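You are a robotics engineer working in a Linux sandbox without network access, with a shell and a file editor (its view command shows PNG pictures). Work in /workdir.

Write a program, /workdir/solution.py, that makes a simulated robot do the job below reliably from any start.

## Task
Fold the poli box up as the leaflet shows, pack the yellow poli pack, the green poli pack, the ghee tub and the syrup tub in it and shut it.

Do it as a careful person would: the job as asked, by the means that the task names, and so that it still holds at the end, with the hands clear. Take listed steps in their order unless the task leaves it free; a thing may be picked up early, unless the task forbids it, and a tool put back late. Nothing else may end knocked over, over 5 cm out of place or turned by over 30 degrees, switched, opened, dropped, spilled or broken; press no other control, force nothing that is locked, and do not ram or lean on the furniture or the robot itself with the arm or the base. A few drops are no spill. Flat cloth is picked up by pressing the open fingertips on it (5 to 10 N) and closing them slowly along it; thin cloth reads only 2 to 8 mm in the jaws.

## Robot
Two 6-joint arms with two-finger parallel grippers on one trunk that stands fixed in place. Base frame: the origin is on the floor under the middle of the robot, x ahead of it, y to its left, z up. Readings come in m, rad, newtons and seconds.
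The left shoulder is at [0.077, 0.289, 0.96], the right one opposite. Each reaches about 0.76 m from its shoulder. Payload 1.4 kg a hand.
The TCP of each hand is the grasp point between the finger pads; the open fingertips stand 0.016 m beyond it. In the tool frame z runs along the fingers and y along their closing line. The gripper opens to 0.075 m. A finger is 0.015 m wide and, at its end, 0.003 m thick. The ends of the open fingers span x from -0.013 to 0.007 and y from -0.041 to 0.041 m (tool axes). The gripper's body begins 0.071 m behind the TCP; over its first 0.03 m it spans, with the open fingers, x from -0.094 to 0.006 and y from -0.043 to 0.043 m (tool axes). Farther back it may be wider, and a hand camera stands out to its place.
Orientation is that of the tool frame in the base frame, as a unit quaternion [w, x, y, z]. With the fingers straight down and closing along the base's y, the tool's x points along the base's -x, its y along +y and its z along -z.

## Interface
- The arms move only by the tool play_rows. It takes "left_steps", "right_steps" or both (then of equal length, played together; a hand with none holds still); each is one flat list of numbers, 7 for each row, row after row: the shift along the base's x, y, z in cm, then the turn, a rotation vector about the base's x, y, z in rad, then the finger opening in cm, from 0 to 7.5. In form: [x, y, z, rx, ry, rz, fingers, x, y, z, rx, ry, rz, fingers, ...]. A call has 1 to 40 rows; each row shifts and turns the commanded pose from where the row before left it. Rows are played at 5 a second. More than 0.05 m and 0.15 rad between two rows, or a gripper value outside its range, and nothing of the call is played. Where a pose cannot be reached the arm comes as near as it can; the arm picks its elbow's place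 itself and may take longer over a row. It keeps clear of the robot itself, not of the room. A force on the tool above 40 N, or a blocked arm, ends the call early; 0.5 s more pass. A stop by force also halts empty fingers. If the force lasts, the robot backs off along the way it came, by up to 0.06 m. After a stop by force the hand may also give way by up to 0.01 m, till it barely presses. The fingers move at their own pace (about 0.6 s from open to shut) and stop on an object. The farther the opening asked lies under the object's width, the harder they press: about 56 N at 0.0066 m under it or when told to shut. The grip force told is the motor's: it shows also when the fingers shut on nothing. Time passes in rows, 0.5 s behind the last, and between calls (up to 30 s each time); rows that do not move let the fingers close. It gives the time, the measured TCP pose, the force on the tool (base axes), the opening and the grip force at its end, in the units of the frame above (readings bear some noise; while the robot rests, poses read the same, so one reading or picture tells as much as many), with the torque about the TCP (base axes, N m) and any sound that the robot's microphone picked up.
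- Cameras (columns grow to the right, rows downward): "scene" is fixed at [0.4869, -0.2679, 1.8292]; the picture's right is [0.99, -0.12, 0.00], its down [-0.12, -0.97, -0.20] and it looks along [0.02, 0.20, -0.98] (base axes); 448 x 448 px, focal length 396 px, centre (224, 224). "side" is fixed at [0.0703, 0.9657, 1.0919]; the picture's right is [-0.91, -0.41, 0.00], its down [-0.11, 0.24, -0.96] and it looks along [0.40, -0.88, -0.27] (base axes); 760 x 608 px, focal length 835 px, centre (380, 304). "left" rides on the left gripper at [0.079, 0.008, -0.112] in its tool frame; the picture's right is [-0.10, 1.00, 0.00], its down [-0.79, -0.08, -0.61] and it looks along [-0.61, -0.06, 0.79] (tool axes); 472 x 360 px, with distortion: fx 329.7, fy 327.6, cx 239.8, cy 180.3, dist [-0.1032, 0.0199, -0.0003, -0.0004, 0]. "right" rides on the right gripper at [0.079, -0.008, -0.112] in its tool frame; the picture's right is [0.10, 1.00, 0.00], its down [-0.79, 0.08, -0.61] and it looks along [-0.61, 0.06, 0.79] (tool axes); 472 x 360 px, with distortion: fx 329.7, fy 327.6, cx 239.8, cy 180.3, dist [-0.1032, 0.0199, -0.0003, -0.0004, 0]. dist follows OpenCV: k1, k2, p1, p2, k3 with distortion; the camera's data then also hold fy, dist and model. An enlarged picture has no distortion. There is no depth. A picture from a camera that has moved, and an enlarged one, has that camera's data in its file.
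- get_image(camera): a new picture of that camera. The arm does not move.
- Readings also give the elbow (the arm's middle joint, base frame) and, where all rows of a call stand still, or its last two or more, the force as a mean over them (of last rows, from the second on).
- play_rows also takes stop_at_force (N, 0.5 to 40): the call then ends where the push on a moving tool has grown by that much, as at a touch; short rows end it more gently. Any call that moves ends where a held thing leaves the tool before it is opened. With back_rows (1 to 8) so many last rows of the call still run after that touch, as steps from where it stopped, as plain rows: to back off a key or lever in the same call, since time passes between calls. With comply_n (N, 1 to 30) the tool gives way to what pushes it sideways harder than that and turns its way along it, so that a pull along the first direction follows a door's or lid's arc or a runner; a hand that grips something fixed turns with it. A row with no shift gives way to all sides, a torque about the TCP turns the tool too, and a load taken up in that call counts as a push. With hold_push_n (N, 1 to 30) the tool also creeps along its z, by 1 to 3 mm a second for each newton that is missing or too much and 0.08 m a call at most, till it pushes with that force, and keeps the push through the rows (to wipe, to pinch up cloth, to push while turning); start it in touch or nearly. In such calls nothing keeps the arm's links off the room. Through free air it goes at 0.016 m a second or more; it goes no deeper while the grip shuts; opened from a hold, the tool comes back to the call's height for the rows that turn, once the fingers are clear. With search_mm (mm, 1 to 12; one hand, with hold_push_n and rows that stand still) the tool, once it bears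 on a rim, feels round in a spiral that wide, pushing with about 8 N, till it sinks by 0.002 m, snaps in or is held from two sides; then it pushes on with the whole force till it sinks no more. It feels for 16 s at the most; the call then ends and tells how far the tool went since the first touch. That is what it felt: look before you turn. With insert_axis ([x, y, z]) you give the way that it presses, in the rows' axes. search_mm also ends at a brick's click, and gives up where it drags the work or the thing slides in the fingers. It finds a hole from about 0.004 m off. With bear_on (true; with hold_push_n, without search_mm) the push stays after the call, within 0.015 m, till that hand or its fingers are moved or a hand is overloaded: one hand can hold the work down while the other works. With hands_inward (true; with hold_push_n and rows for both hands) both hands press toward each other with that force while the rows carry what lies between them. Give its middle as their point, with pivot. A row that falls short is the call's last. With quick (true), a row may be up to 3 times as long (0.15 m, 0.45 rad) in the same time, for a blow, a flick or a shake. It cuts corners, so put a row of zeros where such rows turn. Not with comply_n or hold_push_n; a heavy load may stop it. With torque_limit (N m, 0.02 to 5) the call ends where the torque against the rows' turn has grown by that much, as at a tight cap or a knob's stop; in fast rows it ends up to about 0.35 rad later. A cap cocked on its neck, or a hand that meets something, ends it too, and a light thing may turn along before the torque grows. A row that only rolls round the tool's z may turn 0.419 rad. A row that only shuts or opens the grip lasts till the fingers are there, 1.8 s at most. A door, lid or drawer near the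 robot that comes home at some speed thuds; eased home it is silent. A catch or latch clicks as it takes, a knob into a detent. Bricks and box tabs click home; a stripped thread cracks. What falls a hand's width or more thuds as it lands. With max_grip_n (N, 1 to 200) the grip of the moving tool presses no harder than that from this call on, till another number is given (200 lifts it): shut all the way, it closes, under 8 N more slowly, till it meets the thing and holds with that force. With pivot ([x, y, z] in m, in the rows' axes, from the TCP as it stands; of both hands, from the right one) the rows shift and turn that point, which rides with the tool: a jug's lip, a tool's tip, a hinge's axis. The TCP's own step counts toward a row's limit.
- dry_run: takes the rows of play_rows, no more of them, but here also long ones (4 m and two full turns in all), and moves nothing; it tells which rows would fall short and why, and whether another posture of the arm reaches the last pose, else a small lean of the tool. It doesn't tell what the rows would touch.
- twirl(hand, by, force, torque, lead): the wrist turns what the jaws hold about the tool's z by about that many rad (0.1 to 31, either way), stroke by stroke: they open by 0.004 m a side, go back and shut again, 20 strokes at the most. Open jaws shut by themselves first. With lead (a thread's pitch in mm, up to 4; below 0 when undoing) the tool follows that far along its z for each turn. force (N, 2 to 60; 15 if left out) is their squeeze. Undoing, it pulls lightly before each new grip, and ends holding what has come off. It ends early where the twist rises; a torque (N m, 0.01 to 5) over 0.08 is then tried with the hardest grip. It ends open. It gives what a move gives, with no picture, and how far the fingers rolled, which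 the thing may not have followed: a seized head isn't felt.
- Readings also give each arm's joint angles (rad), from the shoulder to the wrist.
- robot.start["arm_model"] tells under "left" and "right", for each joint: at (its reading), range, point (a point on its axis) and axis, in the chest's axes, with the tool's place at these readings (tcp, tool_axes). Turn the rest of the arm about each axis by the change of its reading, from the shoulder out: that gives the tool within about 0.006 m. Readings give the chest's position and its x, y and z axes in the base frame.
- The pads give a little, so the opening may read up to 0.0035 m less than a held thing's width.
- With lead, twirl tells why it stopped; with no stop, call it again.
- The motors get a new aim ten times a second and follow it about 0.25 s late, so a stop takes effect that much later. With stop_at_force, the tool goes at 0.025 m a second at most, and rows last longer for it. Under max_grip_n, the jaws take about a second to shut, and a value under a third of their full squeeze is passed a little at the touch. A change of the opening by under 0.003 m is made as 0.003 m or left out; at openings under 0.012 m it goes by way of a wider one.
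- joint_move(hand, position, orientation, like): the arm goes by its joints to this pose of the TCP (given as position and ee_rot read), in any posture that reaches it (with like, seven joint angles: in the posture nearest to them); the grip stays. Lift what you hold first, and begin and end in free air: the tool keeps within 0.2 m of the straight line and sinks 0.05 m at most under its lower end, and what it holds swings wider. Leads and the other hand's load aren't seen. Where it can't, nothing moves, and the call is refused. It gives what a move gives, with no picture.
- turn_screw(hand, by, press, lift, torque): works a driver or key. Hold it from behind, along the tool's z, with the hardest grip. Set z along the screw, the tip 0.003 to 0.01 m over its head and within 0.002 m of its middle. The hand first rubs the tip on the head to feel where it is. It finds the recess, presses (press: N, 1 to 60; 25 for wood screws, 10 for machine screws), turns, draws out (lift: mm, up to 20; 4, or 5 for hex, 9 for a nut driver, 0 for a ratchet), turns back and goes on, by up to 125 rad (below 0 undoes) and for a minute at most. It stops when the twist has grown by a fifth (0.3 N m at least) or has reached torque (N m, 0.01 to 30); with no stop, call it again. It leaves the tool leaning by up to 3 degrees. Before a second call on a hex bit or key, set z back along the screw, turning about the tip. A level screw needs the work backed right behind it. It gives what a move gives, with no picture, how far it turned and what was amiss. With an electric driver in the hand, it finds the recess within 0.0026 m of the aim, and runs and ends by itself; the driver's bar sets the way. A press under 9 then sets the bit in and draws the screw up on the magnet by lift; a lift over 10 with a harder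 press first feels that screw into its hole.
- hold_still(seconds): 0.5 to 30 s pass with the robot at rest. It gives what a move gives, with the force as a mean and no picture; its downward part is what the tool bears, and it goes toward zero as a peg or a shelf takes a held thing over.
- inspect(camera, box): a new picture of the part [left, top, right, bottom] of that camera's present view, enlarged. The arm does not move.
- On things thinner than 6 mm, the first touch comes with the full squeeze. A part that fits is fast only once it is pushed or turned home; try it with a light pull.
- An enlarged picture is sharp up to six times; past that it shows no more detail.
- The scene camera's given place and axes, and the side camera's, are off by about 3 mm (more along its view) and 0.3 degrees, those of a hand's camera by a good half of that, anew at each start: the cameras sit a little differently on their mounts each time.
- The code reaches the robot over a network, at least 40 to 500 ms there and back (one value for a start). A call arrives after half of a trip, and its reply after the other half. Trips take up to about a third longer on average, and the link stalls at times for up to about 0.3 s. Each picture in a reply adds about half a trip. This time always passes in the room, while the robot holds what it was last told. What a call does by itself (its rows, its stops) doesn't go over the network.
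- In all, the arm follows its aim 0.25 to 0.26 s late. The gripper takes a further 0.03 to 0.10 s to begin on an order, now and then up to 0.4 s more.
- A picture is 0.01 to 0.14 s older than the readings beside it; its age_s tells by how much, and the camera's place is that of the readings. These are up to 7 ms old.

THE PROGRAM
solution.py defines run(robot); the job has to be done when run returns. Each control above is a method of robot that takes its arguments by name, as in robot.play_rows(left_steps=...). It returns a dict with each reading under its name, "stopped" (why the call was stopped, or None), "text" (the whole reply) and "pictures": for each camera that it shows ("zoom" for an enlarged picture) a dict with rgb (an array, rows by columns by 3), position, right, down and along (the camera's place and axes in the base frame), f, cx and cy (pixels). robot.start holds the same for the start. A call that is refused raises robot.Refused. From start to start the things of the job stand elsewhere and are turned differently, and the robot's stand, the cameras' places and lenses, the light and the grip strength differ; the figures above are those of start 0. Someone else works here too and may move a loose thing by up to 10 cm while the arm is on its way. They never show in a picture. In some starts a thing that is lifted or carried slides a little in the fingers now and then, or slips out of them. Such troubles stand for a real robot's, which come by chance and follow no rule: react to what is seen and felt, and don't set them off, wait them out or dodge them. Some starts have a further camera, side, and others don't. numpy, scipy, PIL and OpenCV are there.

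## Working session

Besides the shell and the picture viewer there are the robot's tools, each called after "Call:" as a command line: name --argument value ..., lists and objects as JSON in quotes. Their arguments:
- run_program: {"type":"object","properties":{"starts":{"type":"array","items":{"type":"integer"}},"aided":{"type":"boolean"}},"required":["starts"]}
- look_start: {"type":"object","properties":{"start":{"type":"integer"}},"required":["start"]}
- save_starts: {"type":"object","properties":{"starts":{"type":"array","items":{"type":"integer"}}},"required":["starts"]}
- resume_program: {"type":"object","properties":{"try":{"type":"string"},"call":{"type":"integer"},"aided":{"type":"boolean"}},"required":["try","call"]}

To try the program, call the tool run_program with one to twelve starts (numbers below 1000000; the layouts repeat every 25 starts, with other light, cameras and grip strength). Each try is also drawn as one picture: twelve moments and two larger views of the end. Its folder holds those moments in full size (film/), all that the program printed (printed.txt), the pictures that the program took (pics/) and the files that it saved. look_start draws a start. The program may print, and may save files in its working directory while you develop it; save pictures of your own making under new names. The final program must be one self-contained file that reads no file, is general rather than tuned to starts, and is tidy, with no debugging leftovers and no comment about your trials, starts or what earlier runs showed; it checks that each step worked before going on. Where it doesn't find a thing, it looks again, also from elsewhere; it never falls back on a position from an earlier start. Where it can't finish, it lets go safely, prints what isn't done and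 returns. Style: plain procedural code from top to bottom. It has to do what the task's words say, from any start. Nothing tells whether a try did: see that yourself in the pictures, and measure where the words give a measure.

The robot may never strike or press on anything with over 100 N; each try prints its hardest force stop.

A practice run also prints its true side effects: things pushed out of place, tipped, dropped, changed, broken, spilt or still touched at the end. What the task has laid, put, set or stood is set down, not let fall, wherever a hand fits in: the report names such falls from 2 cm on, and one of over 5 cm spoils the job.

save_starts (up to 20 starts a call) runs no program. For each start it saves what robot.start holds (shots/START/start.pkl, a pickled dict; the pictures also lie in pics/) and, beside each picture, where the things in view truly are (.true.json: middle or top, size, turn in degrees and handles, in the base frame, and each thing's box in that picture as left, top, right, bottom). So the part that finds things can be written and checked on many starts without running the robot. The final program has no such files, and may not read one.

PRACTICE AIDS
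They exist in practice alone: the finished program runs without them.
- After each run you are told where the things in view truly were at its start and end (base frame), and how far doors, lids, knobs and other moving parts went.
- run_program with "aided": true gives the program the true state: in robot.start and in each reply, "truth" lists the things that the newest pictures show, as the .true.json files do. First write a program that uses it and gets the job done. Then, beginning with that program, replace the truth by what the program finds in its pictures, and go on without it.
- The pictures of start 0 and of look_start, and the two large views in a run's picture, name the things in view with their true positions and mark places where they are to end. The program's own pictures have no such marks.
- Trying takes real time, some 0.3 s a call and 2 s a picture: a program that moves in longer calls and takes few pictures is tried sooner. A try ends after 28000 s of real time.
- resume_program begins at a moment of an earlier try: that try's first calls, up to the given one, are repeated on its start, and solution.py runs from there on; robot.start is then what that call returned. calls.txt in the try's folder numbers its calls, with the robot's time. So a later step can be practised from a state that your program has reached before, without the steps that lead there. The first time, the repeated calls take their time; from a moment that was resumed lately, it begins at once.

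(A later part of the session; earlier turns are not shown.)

```bash
pkill -f allideal; pkill -f tmp/ideal.py; cd /workdir; wc -l dev/*; cat dev/build.sh; cat tmp/env.py
```

```text
   149 dev/10_geom.py
   212 dev/20_arm.py
   227 dev/25_plan.py
   135 dev/30_see.py
   152 dev/40_cal.py
   188 dev/42_room.py
   242 dev/44_track.py
   270 dev/45_slide.py
   114 dev/50_fold.py
    93 dev/52_pry.py
   145 dev/55_fold2.py
   131 dev/57_lid.py
   135 dev/60_pack.py
    98 dev/65_shut.py
    53 dev/70_run.py
    37 dev/90_dbg.py
    41 dev/base0.py
     3 dev/build.sh
    20 dev/kin.py
     2 dev/outline.py
  2447 total
#!/bin/bash
# usage: dev/build.sh  (experiment on stdin)
cd /workdir; cat dev/[1-9]?_*.py > solution.py; cat >> solution.py; python3 -m py_compile solution.py
import pickle,sys,glob,json,time,os
os.chdir('/workdir'); sys.path.insert(0,'tmp')
for f in sorted(glob.glob('dev/[1-9]?_*.py')): exec(compile(open(f).read(),f,'exec'))
class Fake:
    def __init__(s,i): s.start=pickle.load(open(f'shots/{i}/start.pkl','rb'))
def things(i): return json.load(open(glob.glob(f'shots/{i}/pics/*scene.true.json')[0]))['things']
def true_box(i):
    b=[t for t in things(i) if t['name']=='poli box'][0]; return np.array([*b['centre'][:2],.74,np.radians(b['yaw'])])
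```

```bash
cd /workdir; cat dev/10_geom.py dev/20_arm.py
```

```text
import re

import cv2
import numpy as np
from scipy import ndimage, sparse
from scipy.sparse.csgraph import dijkstra
from scipy.spatial.transform import Rotation

MM = 0.001
HANDS = ("left", "right")
EX, EY, EZ = np.eye(3)
TABLE = 0.74
DOWN = np.diag([-1.0, 1.0, -1.0])
S = {}  # all that is known of the robot and the room


class Trouble(Exception):
    """The job cannot go on."""


class Setback(Exception):
    """A step has gone wrong, and may be tried again."""


# ---------------------------------------------------------------- geometry

def unit(v):
    return np.asarray(v, float) / np.linalg.norm(v)


def rot(v):
    return cv2.Rodrigues(np.asarray(v, float))[0]


def turn(axis, degrees):
    return rot(np.asarray(axis, float) * (degrees * np.pi / 180))


def cross(a, b):
    return a[..., [1, 2, 0]] * b[..., [2, 0, 1]] - a[..., [2, 0, 1]] * b[..., [1, 2, 0]]


def rotvec(R):
    return Rotation.from_matrix(R).as_rotvec()


def from_quat(q):
    return Rotation.from_quat([q[1], q[2], q[3], q[0]]).as_matrix()


# ---------------------------------------------------------------- the blank
# Box frame: X across, Y from the front wall to the lid, Z up from the table; lengths in mm.

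CARD = 3.0


def mirrored(points):
    return [(-x, y) for x, y in points[::-1]]


def both_halves(points):
    return points + mirrored(points)


SIDE = [(91.5, -94), (139.6, -94), (139.6, 94), (91.5, 94)]
FRONT_EAR = [(94.8, -93.3), (94.8, -153), (127.5, -153), (137.7, -133), (137.7, -93.3)]
BACK_EAR = [(137.7, 93.3), (137.7, 128.5), (127.5, 148.3), (94.8, 148.3), (94.8, 93.3)]
WING = [(87, 151), (95, 153), (103, 158.5), (111, 167), (119, 179.5), (127, 195), (127, 305.4), (87, 321)]
# name: parent, point on the crease, axis of folding, outline (anticlockwise)
PANELS = {
    "base": (None, (0, 96.5), -EX, both_halves([(91.5, -96.5), (91.5, 96.5)])),
    "left side": ("base", (-91.5, 0), EY, mirrored(SIDE)),
    "right side": ("base", (91.5, 0), -EY, SIDE),
    "left front ear": ("left side", (0, -93.3), -EX, mirrored(FRONT_EAR)),
    "right front ear": ("right side", (0, -93.3), -EX, FRONT_EAR),
    "left back ear": ("left side", (0, 93.3), EX, mirrored(BACK_EAR)),
    "right back ear": ("right side", (0, 93.3), EX, BACK_EAR),
    "front wall": ("base", (0, -96.5), -EX, both_halves([(92.9, -144.5), (92.9, -96.5)])),
    "wall top": ("front wall", (0, -144.5), -EX, both_halves([(88.6, -151.5), (89, -144.5)])),
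    "inner wall": ("wall top", (0, -151.5), -EX, both_halves(
        [(32.5, -198), (34, -201), (66, -201), (67.5, -198), (85.8, -198), (88.6, -151.5)])),
    "back wall": ("base", (0, 96.5), EX, both_halves([(91.5, 96.5), (91.5, 144.6)])),
    "lid": ("back wall", (0, 144.6), EX, both_halves([(87, 144.6), (87, 327.6)])),
    "left lid wing": ("lid", (-87, 0), EY, mirrored(WING)),
    "right lid wing": ("lid", (87, 0), -EY, WING),
    "lid flap": ("lid", (0, 327.6), EX, both_halves([(82, 327.6), (70.6, 367.5)])),
}
SIDES, WINGS = ("left side", "right side"), ("left lid wing", "right lid wing")
EARS = [name for name in PANELS if name.endswith("ear")]
FRONT, BACK = ("front wall", "wall top", "inner wall"), ("back wall", "lid")
SLOTS = [[(x - 18.5, -92.7), (x - 18.5, -88), (x + 18.5, -88), (x + 18.5, -92.7)] for x in (-50.5, 50.5)]


def panel_frames(angles):
    """For each panel (R, t), which takes its points from the flat blank to the folded box."""
    frames = {}
    for name, (parent, point, axis, _) in PANELS.items():
        R, t = frames.get(parent, (np.eye(3), np.zeros(3)))
        M, p = turn(axis, angles[name]), np.array([*point, CARD / 2])
        frames[name] = (R @ M, R @ (p - M @ p) + t)
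    return frames


def to_world(points, box=None):
    x, y, z, yaw = S["box"] if box is None else box
    return np.asarray(points, float) * MM @ rot(EZ * yaw).T + [x, y, z]


def to_box(points):
    return (np.asarray(points, float) - S["box"][:3]) @ box_axes() / MM


def box_axes():
    return rot(EZ * S["box"][3])


def along_outline(outline, step):
    """Points along a polygon and the outward normals there."""
    points, normals = [], []
    outline = np.array(outline, float)
    for a, b in zip(outline, np.roll(outline, -1, 0)):
        length = np.linalg.norm(b - a)
        if length > 6:
            n = max(1, int(length / step))
            points += [a + (b - a) * (k + 0.5) / n for k in range(n)]
            normals += [np.array([b[1] - a[1], a[0] - b[0]]) / length] * n
    return np.array(points), np.array(normals)


def within(outline, points):
    shape = np.array(outline, np.float32)
    return np.array([cv2.pointPolygonTest(shape, (float(x), float(y)), False) >= 0 for x, y in points])


def flat_edges():
    """Points and normals along the cut edges of the flat blank."""
    points, normals = [], []
    for _, _, _, outline in PANELS.values():
        p, n = along_outline(outline, 4)
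        free = ~np.any([within(panel[3], p + n) for panel in PANELS.values()], 0)
        points.append(p[free])
        normals.append(n[free])
    for slot in SLOTS:
        p, n = along_outline(slot, 2)
        points.append(p)
        normals.append(n)
    points, normals = np.vstack(points), np.vstack(normals)
    return np.c_[points, np.full(len(points), CARD)], np.c_[normals, np.zeros(len(points))]


# ---------------------------------------------------------------- the arms
# A pose is (place of the TCP, tool axes, opening in mm, force and moment that the tool exerts), all as they truly are.

JOINTS = [0, 1, 3, 4, 5, 6]
TIP = 16.0  # mm from the TCP to the fingertips
UPPER_ARM, FOREARM, WRIST_LENGTH, ELBOW_OFFSET = 0.264, 0.2523, 0.074, 0.24
WRIST = np.array([-0.044, 0.0, -0.1663])  # where the last two axes meet, in the tool frame
LINK_WEIGHTS = np.array([0.0, 13.7, 9.8, 4.4, 3.9, 6.9])
STIFFNESS = np.array([80.0, 80.0, 80.0, 10.0, 10.0, 10.0])
FRICTION = np.radians(0.22)  # how far a joint trails its command
LOAD_FLEX = np.radians([0, 0.01, 0.1, 0.6, 0.6, 0])  # how far a link gives beyond its motor, per N m
NO_LOAD = np.zeros(6)
# An arm's errors: joint offsets, joint flex per N m, shift and turn of the camera on the hand, tilt and shift of the foot.
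AS_READ = np.zeros(23)
ARM_GUESS = np.r_[np.radians([0, -0.15, 0.2, 0, 0, 0, 0, 0.05, 0.03, 0.62, 0.9, 0]), 0, 0, 0.001, 0, 0, 0, 0, -0.012, 0, 0, 0.001]
ARM_DOUBT = np.r_[np.radians([0.45, 0.25, 0.35, 2, 1.5, 2, 1e-3, 0.02, 0.08, 0.12, 0.2, 1e-3]),
                  0.001, 0.0013, 0.0025, 0.002, 0.002, 0.002, 0.004, 0.004, 0.007, 0.003, 0.002]


def mount(hand, cal):
    """The place and axes of an arm's foot, and the sense in which its upright joints turn."""
    cal = S["cal"][hand] if cal is None else cal
    return S["feet"][hand][0] + cal[20:], rot([cal[18], cal[19], 0]), S["feet"][hand][1]


def forward(hand, q, cal=None):
    """The tool's place and axes, and the joints' points and axes, at one or many sets of joint angles."""
    foot, M, side = mount(hand, cal)
    ahead, left, up = M.T
    yaw, lean, bend, pitch, sway, roll = np.moveaxis(q, -1, 0)[..., None]
    h, a = np.cos(yaw) * ahead + np.sin(side * yaw) * left, np.cos(yaw) * left - np.sin(side * yaw) * ahead
    pitch = lean + bend + pitch
    upper, fore, d = (np.sin(t) * h + np.cos(t) * up for t in (lean, lean + bend - ELBOW_OFFSET, pitch))
    n = np.sin(pitch) * up - np.cos(pitch) * h
    z = np.sin(sway) * d + side * np.cos(sway) * a
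    y = np.sin(sway) * a - side * np.cos(sway) * d
    c, s = np.cos(roll), np.sin(side * roll)
    R = np.stack([s * y - c * n, c * y + s * n, z], -1)
    points = foot + np.cumsum(np.stack([0 * h, 0.02 * h, UPPER_ARM * upper, FOREARM * fore, WRIST_LENGTH * d, 0 * h], -2), -2)
    return points[..., 5, :] - R @ WRIST, R, points, np.stack([side * up + 0 * h, a, a, a, -side * n, side * z], -2)


def inverse(hand, p, R, cal=None):
    """Joint angles for one or many tool poses, and the room (rad) left to the joints' ends."""
    foot, M, side = mount(hand, cal)
    wrist, R = (p + R @ WRIST - foot) @ M, M.T @ R
    z, h = R[..., 2], wrist * [1, 1, 0]
    h /= np.linalg.norm(h, axis=-1, keepdims=True)
    a = cross(EZ, h)
    pitch = np.arctan2((z * h).sum(-1), z[..., 2]) % (2 * np.pi)
    d = np.sin(pitch)[..., None] * h + np.cos(pitch)[..., None] * EZ
    v = wrist - WRIST_LENGTH * d - 0.02 * h
    span = np.linalg.norm(v, axis=-1)
    lean = np.arctan2((v * h).sum(-1), v[..., 2]) - np.arccos(
        np.clip((span ** 2 + UPPER_ARM ** 2 - FOREARM ** 2) / (2 * span * UPPER_ARM), -1, 1))
    bend = np.arccos(np.clip((span ** 2 - UPPER_ARM ** 2 - FOREARM ** 2) / (2 * UPPER_ARM * FOREARM), -1, 1))
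    n = cross(d, a)
    roll = np.arctan2((R[..., 1] * n).sum(-1), -(R[..., 0] * n).sum(-1))
    q = np.stack([side * np.arctan2(h[..., 1], h[..., 0]), lean, bend + ELBOW_OFFSET, pitch - lean - bend - ELBOW_OFFSET,
                  np.pi / 2 - side * np.arcsin(np.clip((z * a).sum(-1), -1, 1)), side * roll], -1)
    return q, np.minimum(joint_room(hand, q - (S["cal"][hand] if cal is None else cal)[:6]), (UPPER_ARM + FOREARM - span) * 8)


def joint_room(hand, q):
    return np.minimum(q - S["ranges"][hand][:, 0], S["ranges"][hand][:, 1] - q).min(-1)


def jacobian(hand, q):
    p, _, points, axes = forward(hand, q)
    return np.concatenate([cross(axes, p[..., None, :] - points), axes], -1)


def joint_errors(hand, q, load=NO_LOAD, cal=None):
    """By how much the joints truly stand beyond their readings."""
    cal = S["cal"][hand] if cal is None else cal
    p, R, points, axes = forward(hand, q, cal)
    centres = np.vstack([(points[:4] + points[1:5]) / 2, points[5] + np.outer([0.035, 0.065], R[:, 2])])
    moments = np.cumsum((centres * LINK_WEIGHTS[:, None])[::-1], 0)[::-1]
    weights = np.cumsum(LINK_WEIGHTS[::-1])[::-1]
    torques = (np.cross(moments - points * weights[:, None], -EZ) * axes).sum(1)
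    return cal[:6] + cal[6:12] * torques - LOAD_FLEX * (np.c_[np.cross(axes, p - points), axes] @ load)


def joints(hand):
    return np.array(S["reply"][hand + "_joint angles"])[JOINTS]


def read_pose(hand):
    return np.array(S["reply"][hand + "_position"]), from_quat(S["reply"][hand + "_ee_rot"])


def gap(hand):
    return S["reply"][hand + "_finger_gap"] / MM


def felt(hand):
    """The force and moment that the tool exerts, from how far the joints stay behind their commands."""
    q = joints(hand)
    J = jacobian(hand, q)
    torques = STIFFNESS * (inverse(hand, *S["sent"][hand], AS_READ)[0] - q - S["lead"][hand])
    scale = np.diag([1, 1, 1, 0.05, 0.05, 0.05]) * 20
    A = J @ scale / (STIFFNESS * FRICTION)[:, None]
    return scale @ np.linalg.solve(A.T @ A + np.eye(6), A.T @ (torques / (STIFFNESS * FRICTION)))


def true_pose(hand):
    q = joints(hand)
    return forward(hand, q + joint_errors(hand, q, felt(hand)))[:2]


def rebase(hand):
    """Take up the robot's own view that the hand is commanded to where it stands."""
    S["sent"][hand], S["lead"][hand] = read_pose(hand), np.zeros(6)
    S["aim"][hand] = (*true_pose(hand), S["aim"].get(hand, (0, 0, 75.0))[2], NO_LOAD)
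    S["unsure"].add(hand)


def begin(robot):
    start = robot.start
    S.update(robot=robot, reply=start, feet={}, ranges={}, cal={"scene": np.zeros(6)}, aim={}, sent={}, lead={}, unsure=set(),
             clicks=0, alarms=0, room={}, paper={}, sights=[], angles=dict.fromkeys(PANELS, 0.0), goods={}, packed=[], quarters=range(4))
    for hand in HANDS:
        model = start["arm_model"][hand]
        S["feet"][hand] = np.add(start["chest position"], [*model["point"][0][:2], 0]), model["axis"][0][2]
        S["ranges"][hand] = np.array(model["range"])[JOINTS]
        S["cal"][hand] = ARM_GUESS.copy()
        rebase(hand)


def between(a, b, s):
    """The pose at the fraction s of the way from a to b."""
    return a[0] + (b[0] - a[0]) * s, rot(rotvec(b[1] @ a[1].T) * s) @ a[1], a[2] + (b[2] - a[2]) * s, a[3] + (b[3] - a[3]) * s


def line(a, b, step=35.0, rows=1):
    """Rows from pose a to pose b, at most step mm apart."""
    angle = np.linalg.norm(rotvec(b[1] @ a[1].T))
    n = int(np.ceil(max(rows, np.linalg.norm(b[0] - a[0]) / (step * MM), angle / min(0.12, step * 0.012),
                        np.linalg.norm(b[3][:3] - a[3][:3]) / 1.5)))
    return [between(a, b, (k + 1) / n) for k in range(n)]


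def rows_for(hand, poses):
    """The rows that take a hand through poses, allowing for its errors, its softness and its friction."""
    (p0, R0), rows = S["sent"][hand], []
    q = inverse(hand, *S["aim"][hand][:2])[0]
    for p, R, opening, load in poses:
        before, q = q, inverse(hand, p, R)[0]
        S["lead"][hand] = np.clip(S["lead"][hand] + 2 * (q - before), -FRICTION, FRICTION)
        command = q - joint_errors(hand, q, load) + jacobian(hand, q) @ load / STIFFNESS + S["lead"][hand]
        p, R = forward(hand, np.clip(command, S["ranges"][hand][:, 0] + [0, 0, 0.3, 0, 0, 0], S["ranges"][hand][:, 1]), AS_READ)[:2]
        shift, spin = p - p0, rotvec(R @ R0.T)
        shift *= min(1.0, 0.049 / (np.linalg.norm(shift) + 1e-9))
        spin *= min(1.0, 0.148 / (np.linalg.norm(spin) + 1e-9))
        rows += [*(shift * 100), *spin, np.clip(opening / 10, 0, 7.5)]
        p0, R0 = p0 + shift, rot(spin) @ R0
    S["sent"][hand], S["aim"][hand] = (p0, R0), poses[-1]
    return [float(v) for v in rows]


def play(paths, carrying=False, **options):
    """Move the hands through poses, one a row. A move that is cut short is a setback."""
    count, first = max(len(path) for path in paths.values()), 0
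    while first < count:
        rows = range(first, min(first + 40, count))
        steps = {hand + "_steps": rows_for(hand, [path[min(k, len(path) - 1)] for k in rows]) for hand, path in paths.items()}
        reply = S["reply"] = S["robot"].play_rows(**steps, **options)
        S["clicks"] += sum(line.count("click") for line in reply["text"].splitlines() if line.startswith("heard"))
        first += len(rows)
        if reply["stopped"] or "hand out of reach" in reply["text"]:
            for hand in paths:
                rebase(hand)
            row = re.search(r"stopped in row (\d+).*left the tool", reply["text"])
            if carrying or not row:
                raise Setback(reply["stopped"] or "a pose was out of reach")
            first = rows[0] + int(row[1])


def move(hand, *poses, step=35.0, rows=1, **options):
    path, last = [], S["aim"][hand]
    for pose in poses:
        path += line(last, pose, step, rows)
        last = pose
    play({hand: path}, **options)


def tool(point, axes, opening, at=(0, 0, TIP), force=(0, 0, 0), moment=(0, 0, 0)):
    """The pose that has the tool's point `at` (mm) at `point` and exerts a force there; all else in the box frame."""
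    B, arm = box_axes(), axes @ np.asarray(at, float)
    load = np.r_[B @ force, B @ (cross(arm * MM, np.asarray(force)) + moment)]
    return to_world(np.asarray(point, float) - arm), B @ axes, float(opening), load


def heading(hand, p):
    v = p - S["feet"][hand][0]
    return np.degrees(np.arctan2(v[1], v[0]))


def pose_at(hand, q, opening):
    return (*forward(hand, q)[:2], opening, NO_LOAD)


def swing(hand, q0, q1, opening):
    """Rows that turn the joints evenly from q0 to q1."""
    way = np.linalg.norm(forward(hand, q0)[0] - forward(hand, q1)[0])
    n = int(np.ceil(max(way / 0.03, np.abs(q1 - q0).sum() / 0.16, np.abs(q1 - q0).max() / 0.1, 1)))
    return [pose_at(hand, q0 + (q1 - q0) * (k + 1) / n, opening) for k in range(n)]


def raised(pose, height):
    return pose[0] + EZ * max(0.0, TABLE + height * MM - pose[0][2]), pose[1], pose[2], NO_LOAD
```

```bash
cd /workdir; cat dev/25_plan.py dev/30_see.py
```

```text
# ---------------------------------------------------------------- keeping clear
# The arms are modelled as balls, obstacles as convex solids (A, b), which hold the points x with A x <= b.

# x, y, z and radius in the tool frame (mm); a finger's y counts from its pad
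FINGER_BALLS = np.array([
    (-1, 2, 11, 5), (3, 3, -2, 5), (-17, 3, -1, 6), (2, 5, -20, 7), (-31, 5, -19, 8), (0, 7, -40, 9), (-24, 7, -42, 12),
    (-48, 7, -36, 10), (-70, 8, -52, 11), (-88, 9, -58, 11), (-6, 11, -60, 14)], float)
HAND_BALLS = np.array([
    (-10, 30, -80, 20), (-10, -30, -80, 20), (-80, 32, -76, 22), (-80, -32, -76, 22), (-44, 24, -80, 24), (-44, -24, -80, 24),
    (-44, 0, -118, 33), (-74, 0, -98, 20), (88, 0, -113, 24), (48, 0, -119, 12), (12, 0, -124, 12)], float)
RADII = MM * np.r_[FINGER_BALLS[:, 3], FINGER_BALLS[:, 3], HAND_BALLS[:, 3], 35, 42, 50, 36, 36, 36, 42, 58, 58, [42] * 5]
UPPER = -5  # the last balls are the upper arm's
TIP_BALLS = [0, len(FINGER_BALLS)]
BIG_BALLS = np.r_[TIP_BALLS, 6, 6 + len(FINGER_BALLS), np.flatnonzero(RADII > 0.0125)]
FRONT_BALLS = np.arange(2 * len(FINGER_BALLS) + len(HAND_BALLS))
PARKED = np.array([-0.5, -0.55, 1.28, 1.45, np.pi / 2, 0.0])


def other(hand):
    return HANDS[1 - HANDS.index(hand)]


def block(centre, axes, half):
    A = np.vstack([axes.T, -axes.T])
    return A, A @ centre + np.r_[half, half]


SHELF = block(np.array([0.06, 0, 0.841]), np.eye(3), [0.12, 0.438, 0.063])


def slab(name, frames):
    """A panel of the box as an obstacle."""
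    outline = cv2.convexHull(np.array(PANELS[name][3], np.float32))[:, 0].astype(float)
    sides = np.roll(outline, -1, 0) - outline
    A = np.vstack([np.c_[sides[:, 1], -sides[:, 0], 0 * sides[:, 0]] / np.linalg.norm(sides, axis=1)[:, None], EZ, -EZ])
    b = np.r_[(A[:-2, :2] * outline).sum(1), CARD, 0] * MM
    R, t = frames[name]
    A = A @ (box_axes() @ R).T
    return A, b + A @ to_world(t)


def panels(skip=(), **changes):
    """The raised panels as obstacles."""
    frames = panel_frames({**S["angles"], **changes})
    return [slab(name, frames) for name, (R, t) in frames.items() if name not in skip and (R[2, 2] < 0.99 or t[2] > 8)]


def sweeping(states, touched=(), skip=()):
    """The panels as obstacles that change from pose to pose; the fingers may meet those that are touched."""
    frames = [panel_frames({**S["angles"], **state}) for state in states]
    raised = [name for name in PANELS if name not in skip and any(f[name][0][2, 2] < 0.99 or f[name][1][2] > 8 for f in frames)]
    slabs = {name: [np.array(a) for a in zip(*(slab(name, f) for f in frames))] for name in raised}
    return [(A, b, 2 * len(FINGER_BALLS) * (name in touched)) for name, (A, b) in slabs.items()]


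def balls(hand, q, opening, cal=None):
    """The middles of the arm's balls, at one or many sets of joint angles."""
    p, R, points, axes = forward(hand, q, cal)
    finger = FINGER_BALLS[:, :3] + np.asarray(opening, float)[..., None, None] / 2 * EY
    local = np.concatenate([finger, finger * [1, -1, 1], HAND_BALLS[:, :3] + 0 * finger[..., :1, :]], -2) * MM
    elbow, knuckle, wrist = (points[..., k, :] for k in (2, 3, 4))
    above = cross(knuckle - elbow, axes[..., 1, :]) / FOREARM
    links = [wrist, wrist - S["feet"][hand][1] * 0.066 * axes[..., 4, :], knuckle + 0.15 * (wrist - knuckle)]
    links += [knuckle + (elbow - knuckle) * s + max(0.018, 0.04 * s * (s < 1)) * above for s in (0.15, 0.3, 0.45, 0.6, 0.8, 1)]
    links += [elbow + (points[..., 1, :] - elbow) * s for s in (0.15, 0.4, 0.65, 0.9, 1.15)]
    return np.concatenate([p[..., None, :] + local @ np.swapaxes(R, -1, -2), np.stack(links, -2)], -2)


def distance(middles, solid):
    A, b, first = (*solid, 0)[:3]
    return ((A @ middles[..., first:UPPER, :].swapaxes(-1, -2) - b[..., None]).max(-2) - RADII[first:UPPER]).min(-1)


def squares(a, b):
    """The squared distances between two sets of points."""
    return (a * a).sum(-1)[..., None] + (b * b).sum(-1)[..., None, :] - 2 * a @ b.swapaxes(-1, -2)


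def stacked(paths):
    return [np.array([[pose[k] for pose in path] for path in paths]) for k in range(4)]


def assess(hand, p, R, opening, load, solids):
    """For paths of equal length: the least clearance (mm), and the balls as they stand and as they are commanded."""
    q, room = inverse(hand, p, R)
    loaded_q = q + (jacobian(hand, q) @ load[..., None])[..., 0] / STIFFNESS
    command = loaded_q - S["cal"][hand][:6]
    room = np.minimum(room, joint_room(hand, command))
    middles, sent = balls(hand, q, opening), balls(hand, command, opening, AS_READ)
    height, index = middles[..., 2] - RADII - TABLE, cells(middles)
    own = np.sqrt(squares(middles[..., UPPER + 1:, :], middles[..., FRONT_BALLS, :]).min(-2))
    gaps = [(room - 0.03) * 0.25, (room > 0.03) - 0.5, 2 * (0.1 - np.linalg.norm(forward(hand, loaded_q)[0] - p, axis=-1)),
            np.delete(height, TIP_BALLS, -1).min(-1) + 0.012, (own - RADII[FRONT_BALLS]).min(-1) - 0.05,
            np.where(height < 0.006, 2 * S["top"][index] * MM - 0.01, 1).min(-1),
            np.maximum(S["clutter"][index] * MM - RADII, height - 0.11).min(-1), distance(sent, SHELF) - 0.012]
    gaps += [distance(middles, solid) for solid in (SHELF, *S["room"].values(), *solids)]
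    return np.min([g.min(1) for g in gaps], 0) / MM, np.stack([middles, sent], 2).reshape(len(p), -1, len(RADII), 3)


def apart(one, many):
    """The least distance (mm) between the balls of one path and those of each of many paths."""
    a, b = (np.float32(middles[..., BIG_BALLS, :] - [0.4, 0, TABLE]) for middles in (one, many))
    d = np.sqrt(np.abs(squares(a, b.reshape(-1, 3)).min(0))) - RADII[BIG_BALLS, None].astype(np.float32)
    return (d.min(0).reshape(b.shape[:-1]) - RADII[BIG_BALLS]).min((1, 2)) / MM


def rank(options, solids, least=0, enough=20):
    """Options are (cost, hand, path, details). Gives those that are clear, best first, with merit and balls."""
    ranked = []
    for hand in HANDS:
        own = [option for option in options if option[1] == hand]
        if own:
            gaps, middles = assess(hand, *stacked([option[2] for option in own]), solids)
            ranked += [(min(g, enough) - option[0], option, m) for g, m, option in zip(gaps, middles, own) if g > least]
    return sorted(ranked, key=lambda entry: -entry[0])


def choose(works, holds):
    """The best pair of ranked options, one for each hand, in which the arms keep apart and the blank does not spin."""
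    best = (-np.inf, None, None)
    for hand in HANDS:
        partners = [entry for entry in holds if entry[1][1] != hand]
        if not partners:
            continue
        merits, middles = np.array([entry[0] for entry in partners]), np.array([entry[2] for entry in partners])
        for merit, option, own in [entry for entry in works if entry[1][1] == hand][:40]:
            twist = np.abs([cross(p - middles[:, 0, 0], load[:3])[:, 2] + load[5] for p, _, _, load in option[2]]).max(0)
            total = merit + merits - 40 * np.maximum(twist - 0.2, 0)
            fit = np.flatnonzero((twist < 0.5) & (total + 30 > best[0]))[:250]
            if len(fit):
                gaps = apart(own[2 * partners[0][1][3][2]:], middles[fit])
                total = np.where(gaps > 4, total[fit] + np.minimum(gaps, 30), -np.inf)
                if total.max() > best[0]:
                    best = total.max(), option, partners[fit[total.argmax()]][1]
    return best


def plan(works, obstacles, holds=None, hold_obstacles=(), *shapes):
    """The merit of the best way to do a job, and its options for the working hand and for the holding one.

    A job is the options and obstacles for the working hand, a function that gives the options for the holding
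    hand, that hand's obstacles, and then the shapes through which the box passes.
    """
    ranked = rank(works, [*obstacles, tray_solid()])
    if not ranked or shapes and elbow_room("box", S["box"][None], swept(shapes))[0] < 3:
        return -np.inf, None, None
    return choose(ranked, rank(holds(), [*hold_obstacles, tray_solid()])) if holds else (ranked[0][0] + 50, ranked[0][1], None)


def standing(hand):
    p, R, opening, _ = S["aim"][hand]
    return balls(hand, inverse(hand, p, R)[0], opening)[None, None]


def travel(hand, pose, height=90, thing=None, **options):
    """Go up, across by the joints, and down to a pose, by the lowest way that is clear, if the thing is still there."""
    start, rng = S["aim"][hand], np.random.default_rng(0)
    low, high = S["ranges"][hand].T + S["cal"][hand][:6] + [[0.04, 0.04, 0.42, 0.04, 0.04, 0.04], [-0.04] * 6]
    solids = [SHELF, *S["room"].values(), *(panels() if "box" in S else [])]
    lifts, best = height + np.array([0, 50, 110, 170]), (-np.inf, None)
    for k in range(300):
        ends = lifts[[k // 3] * 2] if k < 12 else rng.choice(lifts, 2)
        q0, q1 = (np.clip(inverse(hand, *raised(a, lift)[:2])[0], low, high) for a, lift in zip((start, pose), ends))
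        middle = (q0 + q1) / 2
        via = (middle, middle - [0, 0.35, 0, -0.2, 0, 0], (middle + PARKED) / 2)[k % 3] + rng.normal(0, 0.3, 6) * (k >= 12)
        via = np.clip(via, low + 0.06, high - 0.06)
        across = swing(hand, q0, via, pose[2]) + swing(hand, via, q1, pose[2])
        p, R, opening, _ = (a[0] for a in stacked([across]))
        middles = balls(hand, inverse(hand, p, R)[0], opening)
        gaps = [distance(middles, solid).min() for solid in solids] + [(middles[..., 2] - RADII).min() - TABLE - 0.025]
        gaps += [(p @ A.T - b).max(-1).min() - 0.045 for A, b in solids if options.get("carrying")]
        clear = min(min(gaps) / MM, apart(middles, standing(other(hand)))[0], 25)
        if clear > best[0] + 2:
            best = clear, line(start, pose_at(hand, q0, start[2])) + across
        if best[0] > 22 - k / 12:
            break
    if best[0] < 5:
        print("tight travel", hand, best[0])
    if thing:
        play({hand: best[1]})
        make_sure(thing)
    play({hand: best[1] * (not thing) + line(best[1][-1], pose, 25)}, **options)


def park(hand):
    """Lift the hand and put it out of the way."""
    goal = pose_at(hand, PARKED, S["aim"][hand][2])
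    if np.linalg.norm(goal[0] - S["aim"][hand][0]) > MM:
        travel(hand, goal, 130)
    p, R = S["sent"][hand]
    if hand in S["unsure"] or np.linalg.norm(p - read_pose(hand)[0]) > 0.012:
        S["reply"] = S["robot"].joint_move(hand=hand, position=p.tolist(), like=S["reply"][hand + "_joint angles"],
                                           orientation=np.roll(Rotation.from_matrix(R).as_quat(), 1).tolist())
        S["unsure"].discard(hand)


def let_go():
    """From whatever state: take off all load, open the fingers, draw them back and park the hands."""
    for _ in range(4):
        try:
            for hand in sorted(HANDS, key=lambda hand: -S["aim"][hand][0][2]):
                p, R, opening, _ = S["aim"][hand]
                if p[2] < TABLE + 0.3:
                    move(hand, (p, R, opening, NO_LOAD), max_grip_n=200)
                    opening = opening if gap(hand) < 1 else gap(hand) + 12
                    play({hand: [(p, R, opening, NO_LOAD)] * 3})
                    back = p + (EZ - 3 * R[:, 2]) * 0.01
                    if inverse(hand, back, R)[1] > 0.03:
                        move(hand, (back, R, opening, NO_LOAD), step=10)
                park(hand)
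            return
        except Setback as reason:
            print("while drawing back:", reason)
    raise Trouble("the hands cannot get clear")


def retract():
    """Draw both hands up from where they start, and turn them aside."""
    paths = {}
    for hand in HANDS:
        high = np.r_[joints(hand)[0], PARKED[1:]]
        paths[hand] = swing(hand, joints(hand), high, 75.0) + swing(hand, high, PARKED, 75.0)
    play(paths)
    for hand in HANDS:
        park(hand)

# ---------------------------------------------------------------- pictures

def camera_of(picture):
    cam = dict(picture)
    cam["position"] = np.array(picture["position"], float)
    cam["axes"] = Rotation.from_matrix(np.array([picture[k] for k in ("right", "down", "along")], float).T).as_matrix()
    return cam


def moved(cam, M, t):
    return dict(cam, position=M @ cam["position"] + t, axes=M @ cam["axes"])


def nudged(cam, v):
    """The camera shifted and turned by v, in its own axes."""
    return dict(cam, position=cam["position"] + cam["axes"] @ v[:3], axes=cam["axes"] @ rot(v[3:]))


def project(cam, points):
    """Pixel indices of points; those far outside the view land outside the picture."""
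    d = (points - cam["position"]) @ cam["axes"]
    depth = np.maximum(d[..., 2], 0.005)
    x, y = d[..., 0] / depth, d[..., 1] / depth
    if cam.get("dist") is not None:
        r2 = np.minimum(x * x + y * y, 1.6)
        gain = 1 + cam["dist"][0] * r2 + cam["dist"][1] * r2 * r2
        x, y = x * gain, y * gain
    return np.stack([cam["f"] * x + cam["cx"] - 0.5, cam.get("fy", cam["f"]) * y + cam["cy"] - 0.5], -1)


def sample(image, uv):
    return ndimage.map_coordinates(image, [uv[..., 1], uv[..., 0]], order=1)


def gripper_parts(opening):
    """Corners (tool frame, mm) of convex pieces that make up the gripper."""
    parts = []
    for s in (-1, 1):
        g = opening / 2
        parts.append([(x, s * (g + y), z) for x, y, z in (
            (-8, 0, 16), (6, 0, 16), (-8, 3, 16), (6, 3, 16), (-56, 0, -37), (-56, 16, -37),
            (8, 0, -71), (8, 26, -71), (-94, 0, -71), (-94, 26, -71), (-94, 0, -58), (-94, 26, -58))])
    parts.append([(x, y, z) for x in (-94, 8) for y in (-52, 52) for z in (-71, -100)])
    return [np.array(part, float) for part in parts]


def paint(mask, cam, corners):
    """Mark what a convex thing covers in a picture."""
    points = np.vstack([np.linspace(a, b, 4) for a in corners for b in corners])
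    points = points[(points - cam["position"]) @ cam["axes"][:, 2] > 0.012]
    if len(points) > 2:
        hull = cv2.convexHull(np.clip(project(cam, points), -3000, 3000).astype(np.int32))
        cv2.fillConvexPoly(mask, hull, 1)


def hand_picture(hand):
    """A picture of a hand's camera, placed by the readings, with its own fingers masked."""
    cam = camera_of(S["robot"].get_image(camera=hand)["pictures"][hand])
    p, R = read_pose(hand)
    mask = np.zeros(cam["rgb"].shape[:2], np.uint8)
    for part in gripper_parts(gap(hand)):
        paint(mask, cam, p + part * MM @ R.T)
    cam.update(hand=hand, q=joints(hand), tool=(p, R), hidden=cv2.dilate(mask, np.ones((15, 15))) > 0)
    return cam


def corrected(cam, cal=None):
    """A camera put where it truly is."""
    if "hand" in cam:
        cal = S["cal"][cam["hand"]] if cal is None else cal
        p0, R0 = cam["tool"]
        p1, R1 = forward(cam["hand"], cam["q"] + joint_errors(cam["hand"], cam["q"], cal=cal), cal)[:2]
        return nudged(moved(cam, R1 @ R0.T, p1 - R1 @ R0.T @ p0), cal[12:18])
    return nudged(cam, S["cal"]["scene"] if cal is None else cal)


def scene_picture(points=None):
    """A picture of the scene camera, enlarged to the given points."""
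    if points is None:
        cam = camera_of(S["robot"].get_image(camera="scene")["pictures"]["scene"])
    else:
        uv = project(S["scene"], points)
        size = S["scene"]["rgb"].shape[0]
        half = int(np.clip((uv.max(0) - uv.min(0)).max() / 2 + 6, size / 12, size / 2))
        u, v = np.clip((uv.max(0) + uv.min(0)) / 2, half, size - half).astype(int).tolist()
        reply = S["robot"].inspect(camera="scene", box=[u - half, v - half, u + half, v + half])
        cam = camera_of(reply["pictures"]["zoom"])
    return dict(cam, hidden=robot_mask(cam))


def slopes(cam, blur=0.8):
    """The gradient of the logarithm of the blue channel, in which card stands out against wood."""
    gy, gx = np.gradient(ndimage.gaussian_filter(np.log(cam["rgb"][..., 2].astype(np.float32) + 20), blur))
    gx[cam["hidden"]] = gy[cam["hidden"]] = 0
    return gx, gy


PLAN = (0.0, -0.8, 0.003, 334, 534)  # the table plan: x and y of its corner, m a cell, cells along x and y


def plan_points(z):
    x, y = np.meshgrid(np.arange(PLAN[3]), np.arange(PLAN[4]), indexing="ij")
    return np.stack([PLAN[0] + x * PLAN[2], PLAN[1] + y * PLAN[2], np.full(x.shape, z)], -1)


def plan_view(cam, z):
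    """The picture laid on the level plane at height z."""
    uv = project(cam, plan_points(z)).astype(np.float32)
    return cv2.remap(np.ascontiguousarray(cam["rgb"]), uv[..., 0], uv[..., 1], cv2.INTER_LINEAR).astype(np.float32)


def find_blank(cam, table):
    """Search the whole table for the flat blank's outline. Gives its pose and how well it fits."""
    view = plan_view(cam, table + CARD * MM)
    pale = ndimage.gaussian_filter(np.log((view[..., 2] + 8) / (view[..., 0] + 8)) + 0.4 * np.log(view[..., 1] + 8), 0.7)
    dark = ndimage.binary_dilation(view.max(2) < 40, iterations=1)
    gx, gy = np.gradient(pale)
    weight = ~dark / np.sqrt(gx ** 2 + gy ** 2 + 0.04 ** 2)
    gx, gy = (np.pad(g * weight, 140).astype(np.float32) for g in (gx, gy))
    points, normals = flat_edges()
    best = (-1.0, None)
    for degrees in np.arange(-180, 180, 2.0):
        M = turn(EZ, degrees)
        cells, n = np.round(points @ M.T * MM / PLAN[2]).astype(int) + 140, normals @ M.T
        score = 0
        for g, k in ((gx, 0), (gy, 1)):
            kernel = np.zeros((281, 281), np.float32)
            np.add.at(kernel, (cells[:, 0], cells[:, 1]), -n[:, k])
            score = score + cv2.matchTemplate(g, kernel, cv2.TM_CCORR)
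        i, j = np.unravel_index(score.argmax(), score.shape)
        if score[i, j] > best[0]:
            best = score[i, j], np.array([PLAN[0] + i * PLAN[2], PLAN[1] + j * PLAN[2], table, np.radians(degrees)])
    return best[1], best[0] / len(points)
```

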